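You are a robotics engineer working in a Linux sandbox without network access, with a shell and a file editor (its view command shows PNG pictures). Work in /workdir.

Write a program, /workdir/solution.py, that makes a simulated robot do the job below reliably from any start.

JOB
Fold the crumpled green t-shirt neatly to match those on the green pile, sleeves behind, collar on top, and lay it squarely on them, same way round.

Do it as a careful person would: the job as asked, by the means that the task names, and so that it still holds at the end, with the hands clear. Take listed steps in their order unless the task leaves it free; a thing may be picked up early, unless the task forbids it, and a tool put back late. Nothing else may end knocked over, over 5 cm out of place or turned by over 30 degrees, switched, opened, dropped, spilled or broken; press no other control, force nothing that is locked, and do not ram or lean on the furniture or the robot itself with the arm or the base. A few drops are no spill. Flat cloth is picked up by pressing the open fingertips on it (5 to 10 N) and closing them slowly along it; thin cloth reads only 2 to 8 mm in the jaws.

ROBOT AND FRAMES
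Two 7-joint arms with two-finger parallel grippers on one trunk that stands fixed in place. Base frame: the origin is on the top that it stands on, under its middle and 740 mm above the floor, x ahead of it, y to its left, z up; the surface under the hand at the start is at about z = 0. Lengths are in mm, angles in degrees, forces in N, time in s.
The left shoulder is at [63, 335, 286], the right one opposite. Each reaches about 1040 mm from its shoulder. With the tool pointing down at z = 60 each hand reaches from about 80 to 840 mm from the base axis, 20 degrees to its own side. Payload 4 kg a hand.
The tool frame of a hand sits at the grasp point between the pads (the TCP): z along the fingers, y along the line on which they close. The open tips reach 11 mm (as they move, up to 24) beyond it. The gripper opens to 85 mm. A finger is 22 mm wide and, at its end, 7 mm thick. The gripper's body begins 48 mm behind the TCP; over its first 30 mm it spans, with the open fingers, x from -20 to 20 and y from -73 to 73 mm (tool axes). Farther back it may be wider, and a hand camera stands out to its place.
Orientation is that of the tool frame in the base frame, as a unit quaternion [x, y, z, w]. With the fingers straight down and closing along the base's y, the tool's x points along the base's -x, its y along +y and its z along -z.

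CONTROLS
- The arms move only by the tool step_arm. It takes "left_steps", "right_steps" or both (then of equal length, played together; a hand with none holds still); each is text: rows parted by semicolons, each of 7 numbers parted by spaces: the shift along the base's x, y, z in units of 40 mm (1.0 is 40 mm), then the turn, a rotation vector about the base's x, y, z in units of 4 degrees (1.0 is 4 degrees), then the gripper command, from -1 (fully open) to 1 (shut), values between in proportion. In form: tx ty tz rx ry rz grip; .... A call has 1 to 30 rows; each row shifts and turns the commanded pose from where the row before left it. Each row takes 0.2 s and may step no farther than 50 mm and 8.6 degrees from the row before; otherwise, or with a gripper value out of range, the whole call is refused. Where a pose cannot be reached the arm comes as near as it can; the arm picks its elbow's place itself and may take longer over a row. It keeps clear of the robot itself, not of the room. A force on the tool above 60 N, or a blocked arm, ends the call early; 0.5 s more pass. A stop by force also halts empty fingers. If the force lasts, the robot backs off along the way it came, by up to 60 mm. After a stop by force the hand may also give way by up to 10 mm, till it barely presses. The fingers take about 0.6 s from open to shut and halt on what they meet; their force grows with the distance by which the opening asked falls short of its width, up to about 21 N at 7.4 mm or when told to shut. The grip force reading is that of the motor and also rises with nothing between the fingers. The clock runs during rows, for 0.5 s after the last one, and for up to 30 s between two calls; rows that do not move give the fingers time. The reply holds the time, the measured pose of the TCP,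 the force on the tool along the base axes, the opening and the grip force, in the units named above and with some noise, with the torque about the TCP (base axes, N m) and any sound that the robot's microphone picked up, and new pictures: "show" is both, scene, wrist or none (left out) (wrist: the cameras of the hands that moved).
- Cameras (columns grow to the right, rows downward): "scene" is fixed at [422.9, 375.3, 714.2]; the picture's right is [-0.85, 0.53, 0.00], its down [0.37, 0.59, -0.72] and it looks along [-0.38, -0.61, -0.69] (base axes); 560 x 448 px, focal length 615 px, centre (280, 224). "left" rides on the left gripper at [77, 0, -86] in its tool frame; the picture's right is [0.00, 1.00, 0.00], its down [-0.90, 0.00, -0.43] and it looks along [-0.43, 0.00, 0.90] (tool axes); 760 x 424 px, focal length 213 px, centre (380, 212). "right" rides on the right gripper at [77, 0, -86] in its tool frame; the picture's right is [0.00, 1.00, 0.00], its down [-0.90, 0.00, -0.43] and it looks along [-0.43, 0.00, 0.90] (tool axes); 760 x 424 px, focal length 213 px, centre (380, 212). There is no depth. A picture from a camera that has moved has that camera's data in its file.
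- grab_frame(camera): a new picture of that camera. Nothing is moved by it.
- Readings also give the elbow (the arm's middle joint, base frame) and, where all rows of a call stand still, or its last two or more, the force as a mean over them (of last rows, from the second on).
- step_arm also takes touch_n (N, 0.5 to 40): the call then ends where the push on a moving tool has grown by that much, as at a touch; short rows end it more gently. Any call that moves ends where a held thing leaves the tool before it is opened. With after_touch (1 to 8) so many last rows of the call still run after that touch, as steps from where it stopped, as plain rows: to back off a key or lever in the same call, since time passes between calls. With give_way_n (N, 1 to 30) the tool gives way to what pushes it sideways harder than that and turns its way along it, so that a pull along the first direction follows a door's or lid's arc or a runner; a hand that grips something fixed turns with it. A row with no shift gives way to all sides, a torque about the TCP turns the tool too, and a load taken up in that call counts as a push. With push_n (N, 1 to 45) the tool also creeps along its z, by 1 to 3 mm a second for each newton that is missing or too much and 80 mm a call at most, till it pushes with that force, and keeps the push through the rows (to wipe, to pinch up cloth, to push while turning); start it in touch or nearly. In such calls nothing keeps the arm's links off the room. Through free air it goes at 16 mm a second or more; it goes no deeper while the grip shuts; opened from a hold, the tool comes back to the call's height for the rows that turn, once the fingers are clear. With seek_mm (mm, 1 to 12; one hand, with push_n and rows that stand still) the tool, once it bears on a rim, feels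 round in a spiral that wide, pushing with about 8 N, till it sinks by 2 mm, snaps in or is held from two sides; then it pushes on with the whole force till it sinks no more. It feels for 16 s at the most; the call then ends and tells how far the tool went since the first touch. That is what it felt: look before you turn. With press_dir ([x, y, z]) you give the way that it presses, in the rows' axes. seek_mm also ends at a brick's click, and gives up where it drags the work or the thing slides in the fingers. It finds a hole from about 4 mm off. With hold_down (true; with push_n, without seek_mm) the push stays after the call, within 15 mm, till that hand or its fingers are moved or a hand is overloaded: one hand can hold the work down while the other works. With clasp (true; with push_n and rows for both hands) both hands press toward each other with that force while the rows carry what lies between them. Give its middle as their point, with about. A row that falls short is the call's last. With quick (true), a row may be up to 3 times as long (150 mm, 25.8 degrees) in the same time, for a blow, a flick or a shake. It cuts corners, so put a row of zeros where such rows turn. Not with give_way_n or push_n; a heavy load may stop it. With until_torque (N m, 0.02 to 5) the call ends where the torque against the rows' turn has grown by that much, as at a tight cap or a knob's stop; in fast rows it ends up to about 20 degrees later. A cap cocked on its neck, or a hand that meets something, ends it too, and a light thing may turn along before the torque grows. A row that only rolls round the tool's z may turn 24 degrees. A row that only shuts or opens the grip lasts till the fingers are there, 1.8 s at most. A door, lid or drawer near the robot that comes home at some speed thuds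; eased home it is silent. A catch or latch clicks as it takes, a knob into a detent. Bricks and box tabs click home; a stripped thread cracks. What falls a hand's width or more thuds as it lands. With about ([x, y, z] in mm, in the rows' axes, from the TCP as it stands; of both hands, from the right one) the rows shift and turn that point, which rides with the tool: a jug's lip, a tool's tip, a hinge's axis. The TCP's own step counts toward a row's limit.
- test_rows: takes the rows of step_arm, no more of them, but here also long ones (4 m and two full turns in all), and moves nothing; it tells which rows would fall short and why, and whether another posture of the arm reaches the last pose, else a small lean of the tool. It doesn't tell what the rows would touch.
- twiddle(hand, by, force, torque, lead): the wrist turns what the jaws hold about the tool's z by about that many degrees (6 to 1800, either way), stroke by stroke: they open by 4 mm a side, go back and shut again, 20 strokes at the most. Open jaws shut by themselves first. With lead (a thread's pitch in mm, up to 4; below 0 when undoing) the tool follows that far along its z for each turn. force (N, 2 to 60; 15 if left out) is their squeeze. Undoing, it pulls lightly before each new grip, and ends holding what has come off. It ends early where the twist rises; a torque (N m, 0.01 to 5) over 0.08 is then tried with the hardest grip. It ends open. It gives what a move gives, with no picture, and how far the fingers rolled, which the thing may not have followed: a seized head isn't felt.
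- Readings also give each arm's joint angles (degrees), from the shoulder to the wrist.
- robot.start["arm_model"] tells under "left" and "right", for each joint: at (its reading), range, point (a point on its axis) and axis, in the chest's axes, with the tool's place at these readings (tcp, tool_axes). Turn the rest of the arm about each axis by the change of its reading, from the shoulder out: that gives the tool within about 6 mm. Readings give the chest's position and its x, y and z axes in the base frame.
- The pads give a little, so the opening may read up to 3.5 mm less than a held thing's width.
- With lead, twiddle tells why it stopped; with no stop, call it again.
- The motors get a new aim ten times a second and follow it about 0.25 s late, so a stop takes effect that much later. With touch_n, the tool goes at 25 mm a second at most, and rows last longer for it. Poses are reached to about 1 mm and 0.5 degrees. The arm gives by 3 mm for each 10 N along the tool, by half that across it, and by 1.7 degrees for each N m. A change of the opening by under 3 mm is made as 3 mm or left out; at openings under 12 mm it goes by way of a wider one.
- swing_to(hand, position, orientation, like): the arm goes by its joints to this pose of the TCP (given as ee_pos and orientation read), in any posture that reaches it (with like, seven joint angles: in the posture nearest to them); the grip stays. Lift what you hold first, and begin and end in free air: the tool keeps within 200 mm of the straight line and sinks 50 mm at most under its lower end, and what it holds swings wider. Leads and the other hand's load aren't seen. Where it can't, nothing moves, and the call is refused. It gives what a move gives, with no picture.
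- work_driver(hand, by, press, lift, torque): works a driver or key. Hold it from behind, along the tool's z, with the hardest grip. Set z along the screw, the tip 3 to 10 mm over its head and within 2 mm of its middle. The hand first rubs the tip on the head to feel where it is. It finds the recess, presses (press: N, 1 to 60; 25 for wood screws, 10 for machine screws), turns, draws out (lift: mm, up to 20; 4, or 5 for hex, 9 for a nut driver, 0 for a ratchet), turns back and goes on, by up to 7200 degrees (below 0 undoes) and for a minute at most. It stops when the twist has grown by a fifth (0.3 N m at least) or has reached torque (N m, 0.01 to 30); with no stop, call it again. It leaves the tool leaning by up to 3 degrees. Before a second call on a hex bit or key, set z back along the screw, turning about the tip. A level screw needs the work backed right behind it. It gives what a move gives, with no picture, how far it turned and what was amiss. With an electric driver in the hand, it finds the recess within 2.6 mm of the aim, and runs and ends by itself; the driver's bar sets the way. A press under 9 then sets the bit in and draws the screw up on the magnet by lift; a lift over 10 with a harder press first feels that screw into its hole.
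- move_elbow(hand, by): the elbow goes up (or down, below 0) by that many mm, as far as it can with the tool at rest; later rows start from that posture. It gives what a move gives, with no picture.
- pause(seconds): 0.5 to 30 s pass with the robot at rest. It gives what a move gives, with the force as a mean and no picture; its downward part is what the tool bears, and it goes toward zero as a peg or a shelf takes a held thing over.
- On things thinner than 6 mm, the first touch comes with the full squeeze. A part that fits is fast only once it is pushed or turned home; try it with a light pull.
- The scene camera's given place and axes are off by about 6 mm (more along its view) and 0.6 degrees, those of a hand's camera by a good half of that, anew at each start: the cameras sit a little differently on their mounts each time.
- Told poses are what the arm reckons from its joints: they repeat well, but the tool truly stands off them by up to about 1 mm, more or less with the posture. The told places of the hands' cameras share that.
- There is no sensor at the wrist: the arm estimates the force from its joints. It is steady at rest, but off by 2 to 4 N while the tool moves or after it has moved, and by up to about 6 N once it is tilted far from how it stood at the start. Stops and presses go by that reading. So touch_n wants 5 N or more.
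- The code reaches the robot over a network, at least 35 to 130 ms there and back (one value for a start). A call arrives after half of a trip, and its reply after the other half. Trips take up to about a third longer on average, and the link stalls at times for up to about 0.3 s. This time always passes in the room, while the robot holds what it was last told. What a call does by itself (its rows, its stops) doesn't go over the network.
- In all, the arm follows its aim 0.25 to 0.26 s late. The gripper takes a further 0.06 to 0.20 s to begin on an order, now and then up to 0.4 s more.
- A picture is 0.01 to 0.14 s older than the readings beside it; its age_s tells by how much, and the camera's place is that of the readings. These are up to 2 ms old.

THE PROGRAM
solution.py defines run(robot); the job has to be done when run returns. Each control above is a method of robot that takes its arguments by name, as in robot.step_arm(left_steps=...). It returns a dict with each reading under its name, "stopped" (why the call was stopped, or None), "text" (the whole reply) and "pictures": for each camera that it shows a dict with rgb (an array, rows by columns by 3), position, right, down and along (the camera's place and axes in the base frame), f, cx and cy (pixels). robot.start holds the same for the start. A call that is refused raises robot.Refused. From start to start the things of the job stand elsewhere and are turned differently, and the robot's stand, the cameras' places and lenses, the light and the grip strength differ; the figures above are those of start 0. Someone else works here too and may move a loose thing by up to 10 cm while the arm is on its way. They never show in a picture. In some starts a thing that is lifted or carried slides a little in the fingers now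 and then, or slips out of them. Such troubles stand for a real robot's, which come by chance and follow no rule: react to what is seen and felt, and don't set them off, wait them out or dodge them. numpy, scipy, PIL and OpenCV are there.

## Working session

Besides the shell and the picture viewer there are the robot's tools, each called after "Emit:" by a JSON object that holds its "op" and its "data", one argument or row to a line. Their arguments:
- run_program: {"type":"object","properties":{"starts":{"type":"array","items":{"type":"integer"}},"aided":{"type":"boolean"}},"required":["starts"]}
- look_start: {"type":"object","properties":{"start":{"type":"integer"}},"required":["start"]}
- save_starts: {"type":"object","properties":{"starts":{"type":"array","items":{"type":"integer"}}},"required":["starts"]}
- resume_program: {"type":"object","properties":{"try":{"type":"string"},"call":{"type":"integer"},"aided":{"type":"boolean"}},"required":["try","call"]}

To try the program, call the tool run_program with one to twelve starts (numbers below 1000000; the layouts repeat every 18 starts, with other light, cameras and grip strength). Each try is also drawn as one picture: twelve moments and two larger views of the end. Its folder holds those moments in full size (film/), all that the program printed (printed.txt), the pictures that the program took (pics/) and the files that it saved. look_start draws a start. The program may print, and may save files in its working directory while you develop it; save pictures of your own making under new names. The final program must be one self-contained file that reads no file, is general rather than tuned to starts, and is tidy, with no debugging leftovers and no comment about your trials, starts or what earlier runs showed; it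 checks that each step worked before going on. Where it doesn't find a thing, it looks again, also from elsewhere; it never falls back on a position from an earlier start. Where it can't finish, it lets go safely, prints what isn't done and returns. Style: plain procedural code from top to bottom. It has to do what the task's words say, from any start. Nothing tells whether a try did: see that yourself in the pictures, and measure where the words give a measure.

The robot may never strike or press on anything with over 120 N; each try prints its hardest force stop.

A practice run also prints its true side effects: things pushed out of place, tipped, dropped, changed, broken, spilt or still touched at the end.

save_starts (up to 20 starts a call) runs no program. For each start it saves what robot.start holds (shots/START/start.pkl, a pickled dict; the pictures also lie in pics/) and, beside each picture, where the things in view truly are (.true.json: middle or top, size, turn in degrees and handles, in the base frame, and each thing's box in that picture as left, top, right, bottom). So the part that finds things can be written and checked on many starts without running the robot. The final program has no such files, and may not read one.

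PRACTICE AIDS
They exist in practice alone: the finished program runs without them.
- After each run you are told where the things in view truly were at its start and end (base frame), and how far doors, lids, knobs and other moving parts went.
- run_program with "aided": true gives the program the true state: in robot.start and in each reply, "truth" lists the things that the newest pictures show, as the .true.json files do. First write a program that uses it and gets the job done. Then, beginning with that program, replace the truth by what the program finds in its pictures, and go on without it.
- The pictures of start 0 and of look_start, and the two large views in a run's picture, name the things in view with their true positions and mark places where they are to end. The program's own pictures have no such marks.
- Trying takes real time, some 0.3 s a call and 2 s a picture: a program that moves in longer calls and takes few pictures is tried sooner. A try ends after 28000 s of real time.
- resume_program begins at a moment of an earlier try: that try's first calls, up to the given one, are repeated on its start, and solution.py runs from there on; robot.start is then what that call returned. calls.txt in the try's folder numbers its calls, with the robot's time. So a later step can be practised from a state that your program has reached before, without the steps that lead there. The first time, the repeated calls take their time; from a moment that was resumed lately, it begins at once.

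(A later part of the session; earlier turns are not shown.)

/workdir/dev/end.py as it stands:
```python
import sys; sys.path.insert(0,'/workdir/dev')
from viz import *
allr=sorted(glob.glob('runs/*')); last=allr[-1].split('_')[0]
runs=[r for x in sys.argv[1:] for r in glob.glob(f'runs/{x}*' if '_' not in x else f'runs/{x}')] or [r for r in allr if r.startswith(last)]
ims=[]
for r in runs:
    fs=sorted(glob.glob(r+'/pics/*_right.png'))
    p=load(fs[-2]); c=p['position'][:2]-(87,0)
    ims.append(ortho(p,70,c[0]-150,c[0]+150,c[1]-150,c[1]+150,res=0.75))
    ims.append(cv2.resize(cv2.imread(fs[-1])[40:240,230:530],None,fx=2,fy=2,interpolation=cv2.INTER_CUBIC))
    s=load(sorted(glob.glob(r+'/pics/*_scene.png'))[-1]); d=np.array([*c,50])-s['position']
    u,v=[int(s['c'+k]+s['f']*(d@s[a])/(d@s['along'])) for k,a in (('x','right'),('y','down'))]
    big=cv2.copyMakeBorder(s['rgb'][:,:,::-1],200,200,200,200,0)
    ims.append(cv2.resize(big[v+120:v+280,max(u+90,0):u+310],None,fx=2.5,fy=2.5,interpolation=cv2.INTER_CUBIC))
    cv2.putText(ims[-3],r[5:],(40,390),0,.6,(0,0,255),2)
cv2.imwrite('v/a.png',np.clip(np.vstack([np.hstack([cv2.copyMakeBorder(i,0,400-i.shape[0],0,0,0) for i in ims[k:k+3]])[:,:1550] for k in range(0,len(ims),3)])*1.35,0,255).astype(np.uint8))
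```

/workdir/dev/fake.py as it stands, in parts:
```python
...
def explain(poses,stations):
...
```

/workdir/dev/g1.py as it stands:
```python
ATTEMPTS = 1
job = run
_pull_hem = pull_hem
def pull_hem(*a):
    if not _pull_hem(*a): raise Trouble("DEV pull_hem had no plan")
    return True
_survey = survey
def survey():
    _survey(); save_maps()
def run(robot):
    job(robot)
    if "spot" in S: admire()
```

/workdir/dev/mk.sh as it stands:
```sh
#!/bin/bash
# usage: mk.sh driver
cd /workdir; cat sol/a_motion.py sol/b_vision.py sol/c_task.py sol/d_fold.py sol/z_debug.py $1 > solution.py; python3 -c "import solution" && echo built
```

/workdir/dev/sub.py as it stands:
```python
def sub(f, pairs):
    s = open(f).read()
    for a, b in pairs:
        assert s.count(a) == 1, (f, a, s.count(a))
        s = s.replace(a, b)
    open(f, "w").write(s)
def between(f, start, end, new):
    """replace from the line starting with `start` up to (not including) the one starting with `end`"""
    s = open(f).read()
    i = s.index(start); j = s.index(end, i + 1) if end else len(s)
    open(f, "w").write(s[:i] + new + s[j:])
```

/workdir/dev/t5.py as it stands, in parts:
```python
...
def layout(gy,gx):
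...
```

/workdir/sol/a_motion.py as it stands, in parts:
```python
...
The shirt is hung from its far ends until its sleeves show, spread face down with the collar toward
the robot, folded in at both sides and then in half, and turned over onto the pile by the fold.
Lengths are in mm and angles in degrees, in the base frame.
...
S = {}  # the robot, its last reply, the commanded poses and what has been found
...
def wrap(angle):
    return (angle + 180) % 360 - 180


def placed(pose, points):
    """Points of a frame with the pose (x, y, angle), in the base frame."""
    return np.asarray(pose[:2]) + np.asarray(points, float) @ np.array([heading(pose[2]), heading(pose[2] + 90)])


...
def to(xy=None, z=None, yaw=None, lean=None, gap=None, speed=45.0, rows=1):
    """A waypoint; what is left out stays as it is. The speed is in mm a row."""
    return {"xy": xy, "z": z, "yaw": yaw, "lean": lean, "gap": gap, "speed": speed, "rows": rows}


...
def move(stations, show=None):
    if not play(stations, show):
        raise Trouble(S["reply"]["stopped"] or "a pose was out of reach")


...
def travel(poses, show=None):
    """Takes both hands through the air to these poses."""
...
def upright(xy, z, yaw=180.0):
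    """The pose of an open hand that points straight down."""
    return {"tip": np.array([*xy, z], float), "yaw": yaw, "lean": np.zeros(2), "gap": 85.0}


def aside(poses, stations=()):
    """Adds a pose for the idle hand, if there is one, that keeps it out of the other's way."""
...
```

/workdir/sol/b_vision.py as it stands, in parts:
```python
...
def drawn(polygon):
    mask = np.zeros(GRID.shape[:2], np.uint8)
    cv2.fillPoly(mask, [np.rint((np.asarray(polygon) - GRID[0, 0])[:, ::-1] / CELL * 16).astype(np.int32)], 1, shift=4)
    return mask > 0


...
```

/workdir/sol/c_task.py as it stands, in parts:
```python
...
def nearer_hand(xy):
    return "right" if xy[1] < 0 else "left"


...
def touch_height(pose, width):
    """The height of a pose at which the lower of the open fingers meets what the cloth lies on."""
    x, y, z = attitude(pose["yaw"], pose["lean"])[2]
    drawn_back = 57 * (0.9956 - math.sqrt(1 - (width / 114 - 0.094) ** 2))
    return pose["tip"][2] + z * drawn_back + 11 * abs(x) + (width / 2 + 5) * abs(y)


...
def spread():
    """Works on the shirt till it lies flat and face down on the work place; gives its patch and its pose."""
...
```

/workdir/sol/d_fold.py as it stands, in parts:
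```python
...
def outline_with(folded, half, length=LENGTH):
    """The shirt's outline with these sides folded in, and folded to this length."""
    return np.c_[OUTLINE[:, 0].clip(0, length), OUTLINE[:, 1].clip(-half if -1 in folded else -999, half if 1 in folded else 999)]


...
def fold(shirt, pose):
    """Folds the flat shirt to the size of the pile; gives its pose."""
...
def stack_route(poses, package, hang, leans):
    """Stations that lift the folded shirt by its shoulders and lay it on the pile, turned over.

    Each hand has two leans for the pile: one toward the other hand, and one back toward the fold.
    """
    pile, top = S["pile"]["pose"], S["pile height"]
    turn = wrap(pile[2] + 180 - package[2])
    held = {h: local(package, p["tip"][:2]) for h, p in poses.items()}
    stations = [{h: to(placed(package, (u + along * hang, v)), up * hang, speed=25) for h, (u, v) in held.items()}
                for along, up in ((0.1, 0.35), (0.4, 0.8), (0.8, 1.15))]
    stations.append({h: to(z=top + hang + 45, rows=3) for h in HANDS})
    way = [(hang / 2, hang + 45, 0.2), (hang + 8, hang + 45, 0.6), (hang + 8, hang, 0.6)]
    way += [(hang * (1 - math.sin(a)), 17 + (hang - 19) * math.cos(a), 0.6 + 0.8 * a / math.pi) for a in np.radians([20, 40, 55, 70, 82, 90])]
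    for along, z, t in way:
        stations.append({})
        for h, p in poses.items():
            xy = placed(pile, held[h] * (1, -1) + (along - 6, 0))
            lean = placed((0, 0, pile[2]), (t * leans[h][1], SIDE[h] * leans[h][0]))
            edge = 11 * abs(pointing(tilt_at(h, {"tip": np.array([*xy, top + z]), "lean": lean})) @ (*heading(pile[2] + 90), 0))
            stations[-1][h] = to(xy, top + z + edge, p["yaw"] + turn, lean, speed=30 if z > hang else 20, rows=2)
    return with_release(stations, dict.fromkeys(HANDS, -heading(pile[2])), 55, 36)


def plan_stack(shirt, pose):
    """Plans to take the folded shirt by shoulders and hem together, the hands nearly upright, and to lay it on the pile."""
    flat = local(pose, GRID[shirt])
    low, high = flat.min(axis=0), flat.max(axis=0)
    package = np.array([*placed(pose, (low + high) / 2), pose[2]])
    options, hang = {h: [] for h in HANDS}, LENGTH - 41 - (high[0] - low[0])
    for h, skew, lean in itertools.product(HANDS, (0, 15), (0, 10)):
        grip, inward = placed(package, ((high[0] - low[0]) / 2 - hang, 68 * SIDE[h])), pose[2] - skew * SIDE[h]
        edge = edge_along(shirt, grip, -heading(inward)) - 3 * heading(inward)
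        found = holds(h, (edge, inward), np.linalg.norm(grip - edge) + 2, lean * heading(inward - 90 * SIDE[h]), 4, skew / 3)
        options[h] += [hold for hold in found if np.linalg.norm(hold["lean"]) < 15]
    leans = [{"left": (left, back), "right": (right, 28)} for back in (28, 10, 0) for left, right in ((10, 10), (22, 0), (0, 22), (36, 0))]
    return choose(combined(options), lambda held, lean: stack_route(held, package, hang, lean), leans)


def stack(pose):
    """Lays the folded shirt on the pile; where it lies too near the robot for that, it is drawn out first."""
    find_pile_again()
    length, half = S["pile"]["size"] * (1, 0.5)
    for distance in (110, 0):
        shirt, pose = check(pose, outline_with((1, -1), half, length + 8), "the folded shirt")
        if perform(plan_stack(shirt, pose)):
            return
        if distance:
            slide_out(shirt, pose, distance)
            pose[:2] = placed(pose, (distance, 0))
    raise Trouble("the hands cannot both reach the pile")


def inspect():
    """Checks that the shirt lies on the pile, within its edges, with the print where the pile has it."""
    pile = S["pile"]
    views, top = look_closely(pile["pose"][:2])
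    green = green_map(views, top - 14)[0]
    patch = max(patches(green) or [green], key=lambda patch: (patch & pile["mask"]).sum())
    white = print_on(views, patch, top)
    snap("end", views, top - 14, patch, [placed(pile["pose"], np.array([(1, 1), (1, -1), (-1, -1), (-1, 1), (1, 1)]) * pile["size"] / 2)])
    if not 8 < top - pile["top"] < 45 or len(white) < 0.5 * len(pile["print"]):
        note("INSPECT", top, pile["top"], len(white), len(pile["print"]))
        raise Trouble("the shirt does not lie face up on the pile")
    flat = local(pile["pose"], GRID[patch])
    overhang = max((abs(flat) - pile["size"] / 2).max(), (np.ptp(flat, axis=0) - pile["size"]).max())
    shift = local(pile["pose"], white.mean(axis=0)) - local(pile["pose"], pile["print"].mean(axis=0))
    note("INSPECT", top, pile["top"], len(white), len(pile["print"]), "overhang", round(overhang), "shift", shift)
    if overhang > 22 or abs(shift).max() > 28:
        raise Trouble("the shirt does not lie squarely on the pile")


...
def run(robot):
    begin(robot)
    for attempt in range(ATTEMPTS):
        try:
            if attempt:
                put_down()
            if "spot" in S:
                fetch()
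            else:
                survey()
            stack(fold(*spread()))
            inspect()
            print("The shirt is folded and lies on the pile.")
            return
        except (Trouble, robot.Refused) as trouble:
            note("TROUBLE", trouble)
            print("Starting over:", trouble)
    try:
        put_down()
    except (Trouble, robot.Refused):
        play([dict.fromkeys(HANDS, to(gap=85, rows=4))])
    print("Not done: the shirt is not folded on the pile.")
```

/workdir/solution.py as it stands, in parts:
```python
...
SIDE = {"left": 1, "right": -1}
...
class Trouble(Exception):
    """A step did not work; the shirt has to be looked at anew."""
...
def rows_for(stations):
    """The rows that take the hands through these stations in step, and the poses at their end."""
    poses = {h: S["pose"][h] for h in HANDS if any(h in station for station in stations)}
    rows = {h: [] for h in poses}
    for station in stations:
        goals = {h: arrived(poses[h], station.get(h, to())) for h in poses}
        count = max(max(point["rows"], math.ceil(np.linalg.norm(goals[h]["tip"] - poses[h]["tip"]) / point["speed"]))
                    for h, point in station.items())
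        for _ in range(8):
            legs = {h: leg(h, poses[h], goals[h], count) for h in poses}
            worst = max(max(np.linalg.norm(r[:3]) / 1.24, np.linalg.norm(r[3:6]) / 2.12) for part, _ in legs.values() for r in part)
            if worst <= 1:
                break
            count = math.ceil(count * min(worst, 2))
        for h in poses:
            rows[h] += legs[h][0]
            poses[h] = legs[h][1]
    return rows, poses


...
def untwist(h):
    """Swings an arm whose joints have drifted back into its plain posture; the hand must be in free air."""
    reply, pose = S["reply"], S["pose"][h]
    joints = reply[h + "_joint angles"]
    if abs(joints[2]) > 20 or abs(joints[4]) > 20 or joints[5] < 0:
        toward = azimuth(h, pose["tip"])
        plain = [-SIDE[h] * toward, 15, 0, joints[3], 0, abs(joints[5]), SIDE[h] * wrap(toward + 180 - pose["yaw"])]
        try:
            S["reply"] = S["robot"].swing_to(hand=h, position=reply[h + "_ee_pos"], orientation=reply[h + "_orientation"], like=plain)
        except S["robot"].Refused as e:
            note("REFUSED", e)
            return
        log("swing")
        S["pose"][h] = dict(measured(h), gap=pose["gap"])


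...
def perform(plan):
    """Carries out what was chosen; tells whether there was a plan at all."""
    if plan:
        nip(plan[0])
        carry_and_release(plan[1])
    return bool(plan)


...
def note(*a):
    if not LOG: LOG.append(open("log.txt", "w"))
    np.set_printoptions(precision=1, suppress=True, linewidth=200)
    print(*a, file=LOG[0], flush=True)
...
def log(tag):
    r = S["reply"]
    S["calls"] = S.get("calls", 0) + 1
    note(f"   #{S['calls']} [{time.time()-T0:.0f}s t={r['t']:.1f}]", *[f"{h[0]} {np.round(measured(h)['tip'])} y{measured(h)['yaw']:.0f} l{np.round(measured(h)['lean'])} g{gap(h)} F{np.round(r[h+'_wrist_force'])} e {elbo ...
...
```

View /workdir/v/a.png

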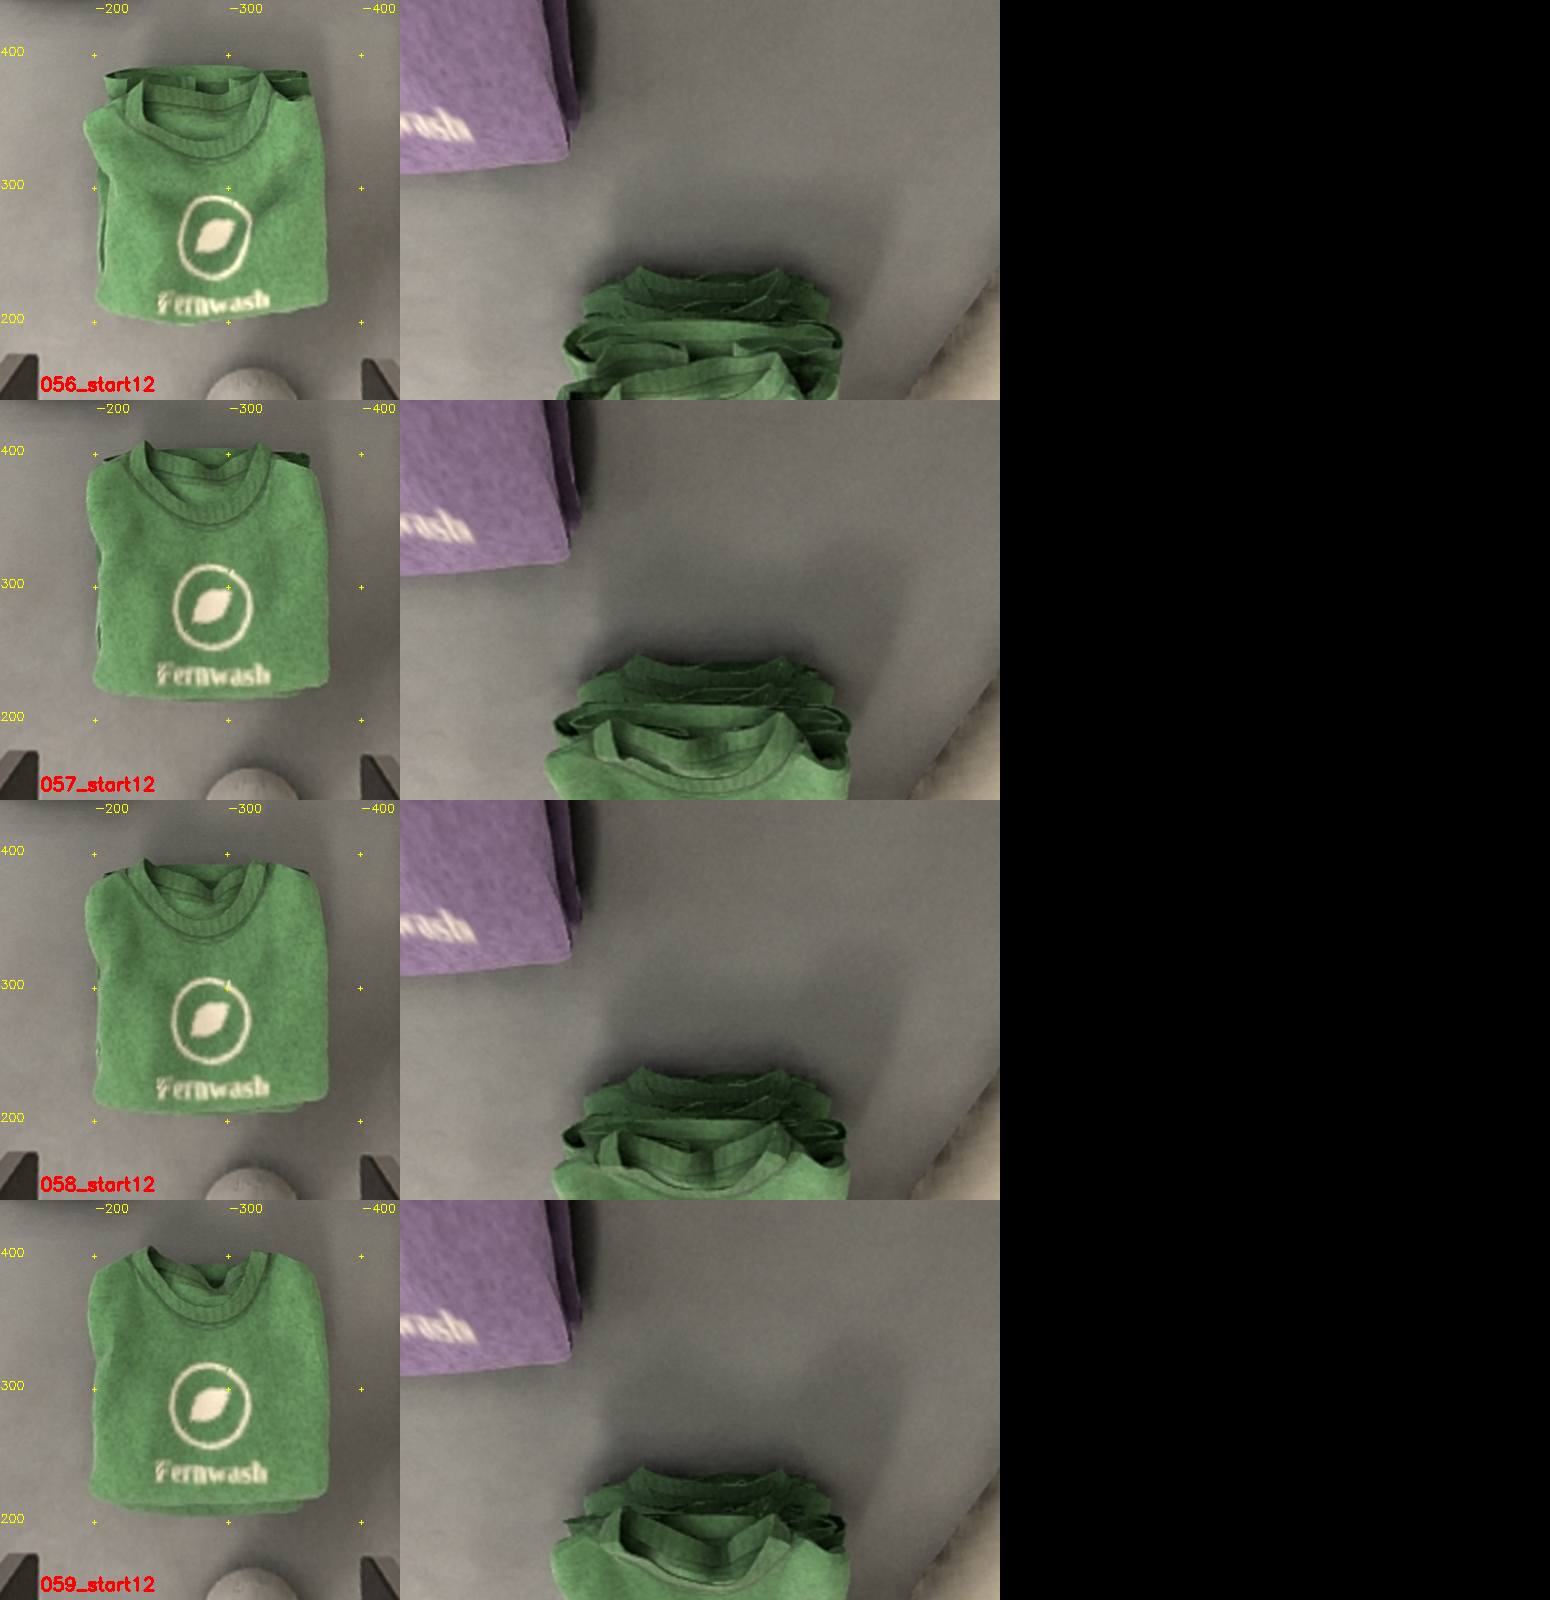

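```bash
cd /workdir; python3 - <<'EOF'
import sys; sys.path.insert(0,'dev')
from sub import *
sub('sol/d_fold.py', [("(along - 6, 0))", "(along + 2, 0))"),
('''def inspect():''', '''def smooth():
    """Strokes the slack out of the shirt's chest toward the collar, too lightly to shift the pile."""
    pile = S["pile"]["pose"]
    h = nearer_hand(pile)
    start, end = placed(pile, [(-48, 0), (-76, 0)])
    z = S["pile height"] + 15 + touch_height(upright((0, 0), 0), 85)
    travel(aside({h: upright(start, z + 70, 180 + wrap(pile[2] - 180))}))
    move([{h: to(z=z, speed=15)}, {h: to(z=z, rows=2)}, {h: to(end, speed=6)}, {h: to(end, rows=2)}, {h: to(z=z + 70)}])


def inspect():'''),
('''            stack(fold(*spread()))
''','''            stack(fold(*spread()))
            smooth()
''')])
sub('sol/a_motion.py', [('''the robot, folded in at both sides and then in half, and turned over onto the pile by the fold.''',
'''the robot, folded in at both sides and then in half, lifted by its shoulders and laid face up on the pile.''')])
EOF
dev/mk.sh dev/g1.py; cat dev/t5.py; cat dev/fake.py
```

```text
built
from fake import *
def layout(gy,gx):
    rb=setup('../runs/042_start1/maps.pkl'); dy=gy+432; dx=gx-284
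    for k in ("things","room"): S[k]=np.roll(S[k],(dx//2,dy//2),(0,1))
    S["walls"]=np.minimum(688+dx-GRID[...,0],GRID[...,1]-(gy-208)); 
    for h in HANDS:
        own, other, trunk = (np.linalg.norm(GRID - at, axis=2) for at in (SHOULDER[h][:2], SHOULDER[OTHER[h]][:2], (0, 0)))
        S["low"][h] = np.minimum.reduce([own - 165, 710 - own, other - 150, trunk - 125, S["walls"] - 55, GRID[..., 0] - 140])
        S["high"][h] = np.minimum.reduce([own - 150, 800 - own, other - 170, trunk - 140, S["walls"] - 60, GRID[..., 0] - 115])
    S["pile"].update(pose=np.array([gx,gy,180.]),size=np.array([197,177.]),top=60,mask=np.roll(S["pile"]["mask"],(dx//2,dy//2),(0,1)))
    S["things"][:45]=False; S["pile height"]=60
    map_room(np.zeros_like(S["things"]),[S["pile"]["mask"]])
    del S["spot"]; pick_spot(); rest(rb); return rb
LAY=((-632,284),(-582,334),(-482,284),(-482,334),(-432,284),(-432,334),(-382,334),(-332,284),(-282,284))
if __name__=="__main__":
  for gy,gx in LAY[:int(sys.argv[2]) if len(sys.argv)>2 else 9]:
    print("==",gy,gx,end=" "); rb=layout(gy,gx); pose=S["spot"].copy()
    pk=lambda d:(drawn(placed(pose+(d,0,0),outline_with([1,-1],88,210))),pose+(d,0,0))
    for name,f in [x for x in (("+",lambda:fold_side(drawn(placed(pose,OUTLINE)),pose,1,88)),("-",lambda:fold_side(drawn(placed(pose,OUTLINE)),pose,-1,88)),("B",lambda:fold_in_half(drawn(placed(pose,outline_with([1,-1],88))),pose)),("T",lambda:perform(plan_stack(*pk(0)))),("S",lambda:slide_out(*pk(0),110)),("U",lambda:perform(plan_stack(*pk(110))))) if x[0] in sys.argv[1]]:
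        rest(rb); t=time.time(); print(name,end="")
        try: f()
        except Trouble as e: print(e)
"""offline stand-in: follows rows with the solution's own arm model"""
import sys,time,pickle; sys.path.insert(0,'/workdir')
import solution as M
from solution import *
np.set_printoptions(precision=0,suppress=True,linewidth=200)
M.note=lambda *a: print(*a)
M.log=lambda tag: None
M.snap=lambda *a,**k: None
START=pickle.load(open('/workdir/shots/0/start.pkl','rb'))
class Fake:
    class Refused(Exception): pass
    start=START
    def __init__(s): s.j={h:np.array(START[h+"_joint angles"]) for h in HANDS}; s.g={h:85. for h in HANDS}; s.rows=0; s.wall=999
    def reply(s,text=""):
        r={"stopped":None,"text":text,"pictures":START["pictures"]}
        for h in HANDS:
            p,a,t,R=linkage(h,s.j[h]); r[h+"_ee_pos"]=t; r[h+"_orientation"]=Rot.from_matrix(R).as_quat(); r[h+"_joint angles"]=list(s.j[h]); r[h+"_finger_gap"]=max(s.g[h],2.5); r[h+"_elbow"]=p[3]
        return r
    def sim(s,kw,commit):
        short=False
        for h in HANDS:
            if h+"_steps" in kw:
                rows=np.array([[float(x) for x in r.split()] for r in kw[h+"_steps"].split(";")])
                t0=linkage(h,s.j[h])[2]
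                arms=postures(h,rows); j=S["predicted"][h]
                miss=np.linalg.norm(linkage(h,j)[2]-t0-40*rows[:,:3].sum(0))
                if miss>6: short=True
                if commit:
                    s.j[h]=j; s.g[h]=42.5*(1-rows[-1,6]); s.wall=min(s.wall,min(off_walls(a) for a in arms))
        if commit: s.rows+=len(rows)
        return short
    def step_arm(s,**kw):
        keep=dict(S.get("predicted",{})); r=s.reply("out of reach" if s.sim(kw,True) else ""); S["predicted"]=keep; return r
    def test_rows(s,**kw): return {"text":"fall short" if s.sim(kw,False) else ""}
    def swing_to(s,hand,position,orientation,like):
        from scipy.optimize import least_squares
        R=Rot.from_quat(orientation).as_matrix()
        def f(q):
            p,a,t,T=linkage(hand,q); return np.r_[(t-position),300*rotation_vector(R@T.T),0.02*(q-like)]
        s.j[hand]=least_squares(f,np.array(like,float)).x; return s.reply()
def put(rb,poses):
    for h,p in poses.items():
        toward=azimuth(h,p["tip"]); A=attitude(p["yaw"],p["lean"])
        S["reply"]=rb.swing_to(h,p["tip"]-TIP*A[:,2],Rot.from_matrix(A).as_quat(),np.array([-SIDE[h]*toward,15,0,80,0,85,SIDE[h]*wrap(toward+180-p["yaw"])]))
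        S["pose"][h]=dict(measured(h),gap=85.)
def setup(maps):
    S.clear(); rb=Fake(); M.begin(rb); S.update(pickle.load(open(maps,'rb'))); rest(rb); return rb
def rest(rb):
    c=placed(S["spot"],(195,0)); put(rb,{h:upright(c+(0,150*SIDE[h]),400) for h in HANDS}); rb.rows=0; rb.wall=999
def explain(poses,stations):
    for st in [{}]+stations:
        poses={h:arrived(poses[h],st[h]) if h in st else poses[h] for h in HANDS}
        out=[];arms=[]
        for h in HANDS:
            p=poses[h]; arm,own=plain_arm(h,p); arms.append(arm)
            out.append(f"{h[0]} {p['tip']} y{p['yaw']:.0f} l{tilt_at(h,p)} "+("UNREACH" if arm is None else f"wall {off_walls(arm):.0f} trunk {off_trunk(arm):.0f} tw {2*(170-abs(p['yaw']-azimuth(h,p['tip'])-180)):.0f}"))
        print("    "," | ".join(out),"| apart",None if any(a is None for a in arms) else round(apart(*arms)))
```

```bash
cd /workdir/dev; time python3 t5.py TU 2>&1 | cut -c1-200
```

```text
== -632 284 spot [ 212. -212.    0.] 26
T   chosen 6 -8 21 [(255, array([  1., -11.])), (90, array([  4., -14.]))]
U   chosen 69 -11 21 [(90, array([  4., -10.])), (90, array([ 4., 10.]))]
== -582 334 spot [ 236. -164.    0.] 17
T   chosen 120 -16 20 [(255, array([  1., -11.])), (270, array([4., 5.]))]
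U   chosen 141 -18 31 [(255, array([  1., -11.])), (270, array([ 4., 10.]))]
== -482 284 spot [212. -60.   0.] 24
T   chosen 94 -15 20 [(255, array([  1., -11.])), (270, array([ 4., 10.]))]
U   chosen 94 -15 20 [(255, array([  1., -11.])), (270, array([ 4., 10.]))]
== -482 334 spot [260. -60.   0.] 16
T   chosen 168 -21 33 [(255, array([  1., -11.])), (270, array([ 4., 10.]))]
U   chosen 168 -21 33 [(255, array([  1., -11.])), (270, array([ 4., 10.]))]
== -432 284 spot [212. -12.   0.] 24
T   chosen 107 -15 20 [(255, array([  1., -11.])), (270, array([ 4., 10.]))]
U   chosen 107 -15 20 [(255, array([  1., -11.])), (270, array([ 4., 10.]))]
== -432 334 spot [260. -12.   0.] 16
T   chosen 168 -20 33 [(255, array([  1., -11.])), (270, array([ 4., 10.]))]
U   chosen 168 -20 33 [(255, array([  1., -11.])), (270, array([ 4., 10.]))]
== -382 334 spot [260.  36.   0.] 16
T   chosen 168 -15 20 [(255, array([  1., -11.])), (270, array([ 4., 10.]))]
U   chosen 168 -15 20 [(255, array([  1., -11.])), (270, array([ 4., 10.]))]
== -332 284 spot [212.  84.   0.] 24
T   chosen 116 -11 15 [(255, array([ 4., -1.])), (270, array([ 4., 10.]))]
U   chosen 120 -11 15 [(255, array([ 4., -1.])), (270, array([ 4., 10.]))]
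== -282 284 spot [212. 140.   0.] 24
T   chosen 90 -7 11 [(255, array([ 4., -0.])), (270, array([ 4., 10.]))]
U   chosen 120 -9 12 [(255, array([ 4., -1.])), (270, array([ 4., 10.]))]
real	1m4.782s
user	1m4.820s
sys	0m0.148s
```

```bash
cd /workdir/dev; cat > t10.py <<'EOF'
from t5 import *
gy,gx=int(sys.argv[1]),int(sys.argv[2])
rb=layout(gy,gx); pose=S["spot"].copy()
pk=lambda d:(drawn(placed(pose+(d,0,0),outline_with([1,-1],88,210))),pose+(d,0,0))
plan=plan_stack(*pk(0)); explain(*plan)
EOF
python3 t10.py -282 284 | cut -c1-220
```

```text
spot [212. 140.   0.] 24
   chosen 90 -7 11 [(255, array([ 4., -0.])), (270, array([ 4., 10.]))]
     l [288. 208.   0.] y255 l[1. 1.] wall 333 trunk 141 tw 132 | r [288.  72.   0.] y270 l[ 4. 10.] wall 93 trunk 145 tw 281 | apart 11
     l [301. 208.  47.] y255 l[ 4. -0.] wall 307 trunk 148 tw 135 | r [301.  72.  47.] y270 l[ 4. 10.] wall 93 trunk 152 tw 279 | apart 15
     l [342. 208. 107.] y255 l[ 4. -0.] wall 267 trunk 186 tw 142 | r [342.  72. 107.] y270 l[ 4. 10.] wall 93 trunk 171 tw 271 | apart 15
     l [395. 208. 154.] y255 l[ 4. -0.] wall 215 trunk 235 tw 149 | r [395.  72. 154.] y270 l[ 4. 10.] wall 93 trunk 191 tw 261 | apart 15
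     l [395. 208. 239.] y255 l[ 4. -0.] wall 215 trunk 249 tw 149 | r [395.  72. 239.] y270 l[ 4. 10.] wall 93 trunk 191 tw 261 | apart 15
     l [ 244. -214.  241.] y255 l[ -6. -10.] wall 232 trunk 113 tw 47 | r [ 244. -350.  241.] y270 l[-11.  10.] wall 18 trunk 102 tw 149 | apart 37
     l [ 169. -214.  241.] y255 l[-17. -10.] wall 232 trunk 107 tw 32 | r [ 169. -350.  241.] y270 l[-22.  11.] wall 16 trunk 31 tw 142 | apart 38
     l [ 169. -214.  196.] y255 l[-17. -10.] wall 232 trunk 107 tw 32 | r [ 169. -350.  196.] y270 l[-18.  10.] wall 20 trunk 30 tw 142 | apart 37
     l [ 223. -214.  187.] y255 l[-19. -10.] wall 232 trunk 138 tw 43 | r [ 223. -350.  187.] y270 l[-19.  10.] wall 20 trunk 83 tw 148 | apart 36
     l [ 263. -214.  167.] y255 l[-22. -10.] wall 232 trunk 158 tw 51 | r [ 263. -350.  167.] y270 l[-22.  10.] wall 22 trunk 124 tw 150 | apart 35
     l [ 287. -214.  145.] y255 l[-24. -10.] wall 206 trunk 169 tw 55 | r [ 287. -350.  145.] y270 l[-24.  10.] wall 22 trunk 148 tw 151 | apart 35
     l [ 303. -214.  118.] y255 l[-26. -10.] wall 180 trunk 177 tw 58 | r [ 303. -350.  118.] y270 l[-26.  10.] wall 22 trunk 165 tw 152 | apart 35
     l [ 310. -214.   95.] y255 l[-27. -10.] wall 164 trunk 181 tw 59 | r [ 310. -350.   95.] y270 l[-27.  10.] wall 22 trunk 171 tw 152 | apart 35
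     l [ 311. -214.   79.] y255 l[-28. -10.] wall 158 trunk 183 tw 59 | r [ 311. -350.   79.] y270 l[-28.  10.] wall 22 trunk 173 tw 152 | apart 34
     l [ 314. -214.   88.] y255 l[-28. -10.] wall 156 trunk 184 tw 60 | r [ 314. -350.   88.] y270 l[-28.  10.] wall 22 trunk 176 tw 152 | apart 34
     l [ 366. -214.   90.] y255 l[-28. -10.] wall 104 trunk 196 tw 68 | r [ 366. -350.   90.] y270 l[-28.  10.] wall 22 trunk 228 tw 154 | apart 34
     l [ 366. -214.  119.] y255 l[-20.  -7.] wall 148 trunk 182 tw 68 | r [ 366. -350.  119.] y270 l[-20.   7.] wall 38 trunk 226 tw 154 | apart 24
     l [ 366. -214.  164.] y255 l[-11.  -4.] wall 194 trunk 165 tw 68 | r [ 366. -350.  164.] y270 l[-11.   4.] wall 54 trunk 212 tw 154 | apart 12
```

```bash
cd /workdir; python3 - <<'EOF'
import sys; sys.path.insert(0,'dev')
from sub import *
sub('sol/d_fold.py', [
('''def plan_stack(shirt, pose):
    """Plans to take the folded shirt by shoulders and hem together, the hands nearly upright, and to lay it on the pile."""''',
'''def plan_stack(shirt, pose, half_span):
    """Plans to take the folded shirt by shoulders and hem together, the hands nearly upright, and to lay it on the pile."""'''),
("- hang, 68 * SIDE[h]))", "- hang, half_span * SIDE[h]))"),
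("if perform(plan_stack(shirt, pose)):", "if any(perform(plan_stack(shirt, pose, half_span)) for half_span in (68, 74)):")])
sub('dev/t5.py', [("plan_stack(*pk(0))","plan_stack(*pk(0),68)"),("plan_stack(*pk(110))","plan_stack(*pk(0),74)")])
sub('dev/g1.py', [("ATTEMPTS = 1","ATTEMPTS = 3"),('''    if not _pull_hem(*a): raise Trouble("DEV pull_hem had no plan")
    return True''','''    if not _pull_hem(*a):
        note("DEV pull_hem had no plan"); return False
    return True''')])
EOF
cat > dev/final.py <<'EOF'
"""builds the tidy single file from sol/"""
import re,sys
src="".join(open(f"/workdir/sol/{n}.py").read() for n in ("a_motion","b_vision","c_task","d_fold"))
src=re.sub(r"    for h in poses:\n        off = .*\n        if off > 25: note.*\n","",src)
out=[]
for l in src.split("\n"):
    s=l.strip()
    if re.match(r"(note|log|snap|truth)\(",s) or re.match(r"if .*: note\(",s) or s.startswith('S["predicted"]') or s.endswith("# dev"): continue
    out.append(l.replace(".Refused as e:",".Refused:"))
src="\n".join(out).rstrip()+"\n"
open(sys.argv[1] if len(sys.argv)>1 else "/workdir/solution.py","w").write(src)
compile(src,"x","exec")
assert not re.search(r"\b(note|log|snap|truth)\((?!cv2)",src.replace("np.log(","")), re.findall(r".*\b(?:note|log|snap|truth)\(.*",src)
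print("final",len(src.split("\n")),"lines")
EOF
python3 dev/final.py /tmp/final.py; python3 -m pyflakes /tmp/final.py; dev/mk.sh dev/g1.py; cd dev; python3 t5.py U | tail -4
```

```text
final 1397 lines
built
== -332 284 spot [212.  84.   0.] 24
U   chosen 189 -12 24 [(255, array([ 4., -1.])), (270, array([ 4., 10.]))]
== -282 284 spot [212. 140.   0.] 24
U   chosen 72 -6 18 [(255, array([5., 2.])), (270, array([ 4., 10.]))]
python3.13: No module named pyflakes
```

Emit:
{"op": "run_program", "data": {
  "starts": [21,23,25],
  "aided": true
}}

```text
start 21: the program ran to its end; ended at 834 s after 304 calls; force stops 0; side effects: none; picture: runs/060_start21/film.png
truly, at the start (base frame, mm): green t-shirt middle [262.0, 4.0, 22.0], its own corners (two of the hem, then the upper outer ends) [[230.0, -61.0, 17.0], [219.0, -31.0, 2.0], [277.0, -21.0, 1.0], [170.0, 75.0, 1.0]], the middle of its top edge [287.0, 33.0, 4.0], 23% lying open; folded purple t-shirt middle [554.0, -196.0, 30.0], turned -89.0 degrees; folded purple t-shirt middle [560.0, -202.0, 10.0], turned -91.0 degrees; folded green t-shirt middle [284.0, -332.0, 51.0], turned -90.0 degrees; peg basket middle [575.0, 360.0, 25.0], turned -90.0 degrees; folded green t-shirt middle [279.0, -331.0, 30.0], turned -89.0 degrees; folded green t-shirt middle [285.0, -337.0, 10.0], turned -91.0 degrees; guest tray middle [305.0, 580.0, 13.0], turned -90.0 degrees
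truly, at the end (base frame, mm): green t-shirt middle [261.0, -356.0, 76.0], its own corners (two of the hem, then the upper outer ends) [[362.0, -288.0, 75.0], [376.0, -380.0, 72.0], [280.0, -312.0, 75.0], [291.0, -369.0, 72.0]], the middle of its top edge [311.0, -412.0, 93.0], 28% lying open; folded green t-shirt middle [284.0, -332.0, 51.0], turned -90.0 degrees; folded green t-shirt middle [279.0, -331.0, 30.0], turned -89.0 degrees; folded purple t-shirt middle [554.0, -196.0, 30.0], turned -89.0 degrees; folded green t-shirt middle [285.0, -337.0, 10.0], turned -91.0 degrees; folded purple t-shirt middle [560.0, -202.0, 10.0], turned -91.0 degrees; guest tray middle [305.0, 580.0, 13.0], turned -90.0 degrees; guest soap middle [225.0, 760.0, 26.0], turned -99.0 degrees; guest soap middle [315.0, 792.0, 26.0], turned -94.0 degrees; guest soap middle [225.0, 824.0, 26.0], turned -89.0 degrees; guest soap middle [315.0, 856.0, 26.0], turned -84.0 degrees; guest soap middle [225.0, 888.0, 26.0], turned -79.0 degrees
Starting over: stopped in row 10 (left hand): the held thing left the tool; the commanded pose is now the measured one
Starting over: the shirt does not lie face up on the pile
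Starting over: the fingers did not catch the cloth
Not done: the shirt is not folded on the pile.

start 23: the program ran to its end; ended at 1655 s after 601 calls; force stops 0; side effects: none; picture: runs/060_start23/film.png
truly, at the start (base frame, mm): green t-shirt middle [321.0, -30.0, 22.0], its own corners (two of the hem, then the upper outer ends) [[254.0, -58.0, 17.0], [266.0, -28.0, 2.0], [316.0, -59.0, 1.0], [298.0, 84.0, 1.0]], the middle of its top edge [359.0, -25.0, 4.0], 24% lying open; folded purple t-shirt middle [604.0, -246.0, 30.0], turned -89.0 degrees; folded green t-shirt middle [334.0, -382.0, 51.0], turned -90.0 degrees; peg basket middle [625.0, 310.0, 25.0], turned -90.0 degrees; folded purple t-shirt middle [610.0, -252.0, 10.0], turned -91.0 degrees; folded green t-shirt middle [329.0, -381.0, 30.0], turned -89.0 degrees; folded green t-shirt middle [335.0, -387.0, 10.0], turned -91.0 degrees
truly, at the end (base frame, mm): green t-shirt middle [357.0, 42.0, 7.0], its own corners (two of the hem, then the upper outer ends) [[534.0, 186.0, 7.0], [516.0, -89.0, 12.0], [282.0, -181.0, 9.0], [316.0, 244.0, 15.0]], the middle of its top edge [355.0, 31.0, 6.0], 66% lying open; folded green t-shirt middle [334.0, -382.0, 51.0], turned -90.0 degrees; folded purple t-shirt middle [604.0, -246.0, 30.0], turned -89.0 degrees; folded green t-shirt middle [329.0, -381.0, 30.0], turned -89.0 degrees; folded green t-shirt middle [335.0, -387.0, 10.0], turned -91.0 degrees; folded purple t-shirt middle [610.0, -252.0, 10.0], turned -91.0 degrees; guest tray middle [355.0, 530.0, 13.0], turned -90.0 degrees; peg basket middle [625.0, 310.0, 25.0], turned -90.0 degrees
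Starting over: the shirt could not be spread
Starting over: the shirt could not be spread
Starting over: the shirt could not be spread
Not done: the shirt is not folded on the pile.

start 25: the program ran to its end; ended at 450 s after 158 calls; force stops 0; side effects: none; picture: runs/060_start25/film.png
truly, at the start (base frame, mm): green t-shirt middle [235.0, -288.0, 22.0], its own corners (two of the hem, then the upper outer ends) [[192.0, -347.0, 17.0], [186.0, -315.0, 2.0], [245.0, -315.0, 1.0], [157.0, -202.0, 1.0]], the middle of its top edge [264.0, -264.0, 4.0], 23% lying open; folded purple t-shirt middle [554.0, -496.0, 30.0], turned -89.0 degrees; folded purple t-shirt middle [560.0, -502.0, 10.0], turned -91.0 degrees; folded green t-shirt middle [284.0, -632.0, 51.0], turned -90.0 degrees; folded green t-shirt middle [279.0, -631.0, 30.0], turned -89.0 degrees; folded green t-shirt middle [285.0, -637.0, 10.0], turned -91.0 degrees; peg basket middle [575.0, 60.0, 25.0], turned -90.0 degrees
truly, at the end (base frame, mm): green t-shirt middle [280.0, -634.0, 76.0], its own corners (two of the hem, then the upper outer ends) [[365.0, -591.0, 72.0], [364.0, -679.0, 71.0], [305.0, -616.0, 84.0], [312.0, -662.0, 74.0]], the middle of its top edge [371.0, -624.0, 74.0], 26% lying open; folded green t-shirt middle [284.0, -632.0, 51.0], turned -90.0 degrees; folded green t-shirt middle [279.0, -631.0, 30.0], turned -89.0 degrees; folded purple t-shirt middle [554.0, -496.0, 30.0], turned -89.0 degrees; folded green t-shirt middle [285.0, -637.0, 10.0], turned -91.0 degrees; folded purple t-shirt middle [560.0, -502.0, 10.0], turned -91.0 degrees; guest tray middle [305.0, 280.0, 13.0], turned -90.0 degrees; guest soap middle [315.0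, 492.0, 26.0], turned -94.0 degrees; guest soap middle [225.0, 460.0, 26.0], turned -99.0 degrees; guest soap middle [225.0, 524.0, 26.0], turned -89.0 degrees; guest soap middle [315.0, 556.0, 26.0], turned -84.0 degrees; guest soap middle [225.0, 588.0, 26.0], turned -79.0 degrees
The shirt is folded and lies on the pile.
```

```bash
cd /workdir; cat dev/lg.sh; cat dev/snaps.py; python3 dev/end.py 060_start25 060_start21; dev/lg.sh 060_start21 220
```

```text
#!/bin/bash
# terse log of the last run (or the given prefix)
cd /workdir; p=${1:-$(ls runs | tail -1 | cut -d_ -f1)}
for r in runs/${p}*; do echo "== $r $(tail -1 $r/calls.txt)"; grep -v "^   #\|no plan\|chosen\|truth\|find_shirt\|^print height\|^   up \|test_rows" $r/log.txt | sed 's/array//g; s/  */ /g; s/np.float64//g' | cut -c1-${2:-150}; done
import sys; sys.path.insert(0,'/workdir/dev')
from viz import *
import argparse
ap=argparse.ArgumentParser(); ap.add_argument('runs',nargs='*'); ap.add_argument('-c',type=int,default=4); ap.add_argument('-s',default=':'); ap.add_argument('-w',type=int,default=1600); ap.add_argument('-l',type=int,default=0);ap.add_argument('-g',default=None)
a=ap.parse_args()
allr=sorted(glob.glob('runs/*')); last=allr[-1].split('_')[0]
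runs=[r for x in a.runs for r in glob.glob(f'runs/{x}*' if '_' not in x else f'runs/{x}')] or [r for r in allr if r.startswith(last)]
ims=[]
for r in runs:
    if a.l:
        print('==',r)
        for l in open(r+'/log.txt'):
            if a.l>1 or not l.startswith('   '): print(l.rstrip()[:260])
    fs=eval('sorted(glob.glob(r+"/snap*.png"))['+a.s+']')
    for f in fs:
        im=cv2.imread(f)
        if im.shape[1]>500: im=cv2.resize(im,None,fx=500/im.shape[1],fy=500/im.shape[1],interpolation=cv2.INTER_AREA)
        cv2.putText(im,r.split('start')[1],(4,im.shape[0]-8),0,.7,(0,255,255),2); ims.append(im)
if ims: sheet(ims,a.c,'v/a.png',a.w)
== runs/060_start21 304 833.8 s step_arm
pile 57 (([ 281.6, -337.3, -178.5]), ([197.2, 178.6]))
spot [220. 84. 0.] 27
SPREAD [] None skirt 0.47 [ 53.6 -244.3 61. ] yoke 0.35 [390.7 -7.9 216.9] area 26752 []
drag_out left (([133.1, 13.6]), 20.6261288088953, 0)
SPREAD ['drag'] None skirt 0.73 [117.1 382. 317.2] yoke 0.51 [437.4 218.1 177.1] area 49064 [2.4]
drag_out left (([287.7, 23. ]), 73.62674596965284, (0.010487244280318608))
SPREAD ['drag'] None skirt 0.61 [656.2 214.8 182.2] yoke 0.6 [254.3 204.8 9.9] area 45208 [2.4]
lay_out [([268. , 269.6]), ([ 268. , -101.6])] span 403 371 [2.0, 2.4]
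SPREAD ['open'] None skirt 0.66 [635.8 54. 180.4] yoke 0.68 [431.6 122.2 203.7] area 60260 [2.0, 2.4]
lay_out [([268. , 281.6]), ([ 268. , -113.6])] span 432 395 [2.4, 2.0]
SPREAD ['open'] None skirt 0.68 [624.5 33.4 180.3] yoke 0.46 [255.8 -43.2 27.3] area 37068 [2.4, 2.0]
drag_out left (([286.3, 298.9]), -108.65450081463466, 0)
SPREAD ['drag'] None skirt 0.64 [644.7 55.8 165.7] yoke 0.63 [429.7 180.7 178.4] area 48828 [2.4]
drag_out right (([310.1, -29. ]), 98.12754244979195, (0.042554017999574534))
SPREAD ['drag'] None skirt 0.53 [24.8 66. 22.9] yoke 0.68 [432.3 129.1 186.2] area 42684 [2.0]
lay_out [([268., 304.]), ([ 268., -136.])] span 463 440 [2.0, 1.6]
SPREAD ['open'] None skirt 0.61 [632.3 120.5 181.9] yoke 0.66 [403.3 222.4 226.8] area 66276 [2.0, 1.6]
lay_out [([268. , 283.9]), ([ 268. , -115.9])] span 418 400 [2.0, 2.4]
SPREAD ['open'] None skirt 0.66 [605.9 145.1 178.4] yoke 0.46 [202.3 113.9 350.4] area 45784 [2.0, 2.4]
drag_out right (([ 274.2, -123. ]), 102.54003871504482, 0)
SPREAD ['drag'] None skirt 0.63 [646.4 188.1 191.6] yoke 0.62 [420. 100.3 186. ] area 46224 [2.8]
drag_out left (([229.1, 318.3]), -19.963627438026418, (0.037523935847534384))
ELBOW OFF left 65 [-20.4 16.9 13.9 140.2 -28.9 47.5 168.6] [-49.4, 18.8, -21.2, 139.1, -18.4, 42.8, 153.8]
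MISSED NIP ['left']
SHORT {'left': ([348., 416., 12.])} ['stopped in row 10 (left hand): the held thing left the tool; the commanded pose is now the measured one']
TROUBLE stopped in row 10 (left hand): the held thing left the tool; the commanded pose is now the measured one
SPREAD [] None skirt 0.66 [-19.6 112.4 22. ] yoke 0.65 [383.8 184.6 185.8] area 42088 []
drag_out right (([301.8, -27. ]), 80.94851773004386, 0)
SPREAD ['drag'] None skirt 0.58 [635.3 173.9 194.9] yoke 0.72 [417.1 136.2 190.9] area 52232 [2.4]
drag_out left (([292.5, 328.9]), -118.9278287730578, (0.06330310687674018))
SPREAD ['drag'] None skirt 0.61 [ 25.9 115.8 9.1] yoke 0.6 [255.5 185.7 10.6] area 49604 [2.4]
lay_out [([268. , 296.1]), ([ 268. , -128.1])] span 462 424 [2.4, 2.0]
SPREAD ['open'] None skirt 0.61 [631.7 101.4 178.9] yoke 0.69 [429.1 198.1 216.2] area 68592 [2.4, 2.0]
lay_out [([268. , 284.9]), ([ 268. , -116.9])] span 425 402 [2.8, 2.4]
SPREAD ['open'] [146.5 90.9 -0.5] skirt 0.88 [107.3 59.3 4.1] yoke 0.51 [467.2 165.5 212.4] area 79096 [2.8, 2.4]
 flat? 0.6388879662536951 [-113.7 2.8] 199.84344400213874 [107.5 64.7 4.1] [220. 84. 0.]
pull_hem {'left': ([483.4, 201.8]), 'right': ([499.2, -26.5])} True
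SPREAD ['hem'] [225.8 106. 356.5] skirt 0.9 [224.4 85.8 -1.6] yoke 0.84 [228.6 113.4 355.9] area 108900 [2.4, 2.4]
drag_out left (([ 310.8, -114.6]), 77.82832731548108)
SPREAD ['drag'] None skirt 0.61 [638.3 103.7 163.6] yoke 0.72 [439.6 210.1 180. ] area 51992 [2.8]
lay_out [([268. , 295.3]), ([ 268. , -127.3])] span 454 423 [2.0, 2.0]
SPREAD ['open'] [154.6 85.6 0.8] skirt 0.88 [122.4 92.8 1.3] yoke 0.5 [472.9 -9.4 145.4] area 82192 [2.0, 2.0]
 flat? 0.6707650273224044 [-97.7 17.4] 212.0292064372058 [124. 87.4 0.5] [220. 84. 0.]
pull_hem {'left': ([503.3, 208.6]), 'right': ([509.1, -13. ])} True
SPREAD ['hem'] [257. 56.4 -0.8] skirt 0.9 [254.4 77. 356.2] yoke 0.72 [271.3 51.7 -4. ] area 107604 [2.4, 2.4]
 flat? 0.9059612920628498 [ 33.5 -32.4] 201.7773289406112 [257.1 56.3 359.2] [220. 84. 0.]
lay_out [([268. , 291.5]), ([ 268. , -123.5])] span 442 415 [2.8, 2.4]
SPREAD ['sleeves'] [139.1 92.9 -0.4] skirt 0.95 [139.1 92.9 -0.4] yoke 0.79 [166.4 83.1 -2.9] area 105524 [2.8, 2.4]
 flat? 0.876831271581347 [-80.9 6.1] 216.0015200076631 [144.8 88.5 0.8] [220. 84. 0.]
pull_hem {'left': ([525.2, 210.3]), 'right': ([523.4, -14.2])} True
SPREAD ['hem'] [221.1 76.3 -1.8] skirt 0.98 [223.3 82.4 -0.4] yoke 1.0 [221.1 76.3 -1.8] area 115392 [2.4, 6.0]
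 flat? 0.9514060516999533 [ 3.3 -4. ] 218.28166984809326 [222.3 76.6 -0.5] [220. 84. 0.]
CHECK a side fold [225.3 76. -2.2] 0.8 0.924 50:-138/90 110:-218/87 180:-131/87 250:-128/88 310:-124/88 370:-124/88 u 6/388
CHECK a side fold [227.5 74.5 -2. ] 0.97 0.95 50:-85/87 110:-87/85 180:-86/86 250:-86/86 310:-86/86 370:-86/84 u 6/385
ELBOW OFF right 28 [ 103.4 23.9 52.6 124.9 -28.9 31.4 -124. ] [95.2, 21.9, 41.3, 124.6, -23.0, 28.7, -130.5]
CHECK the last fold [230. 74.9 -1.6] 0.96 0.947 50:-88/89 110:-88/90 180:-88/88 u 5/205
pile 57 (([ 282.2, -337.5, -178.5]), ([196. , 178.1]))
felt 60.23268847476578 57
CHECK the folded shirt [229.6 73.6 -1.5] 0.97 0.952 50:-88/88 110:-89/89 180:-89/89 u 6/205
INSPECT 83 57 0 564
TROUBLE the shirt does not lie face up on the pile
SPREAD [] None skirt 0.54 [ 178.2 -119.5 284.3] yoke 0.41 [ 115. -508.5 74. ] area 16696 []
drag_out right (([ 355. , -461.8]), -166.94237929735166, 0)
MISSED NIP ['right']
MISSED NIP ['right']
MISSED NIP ['right']
TROUBLE the fingers did not catch the cloth
```

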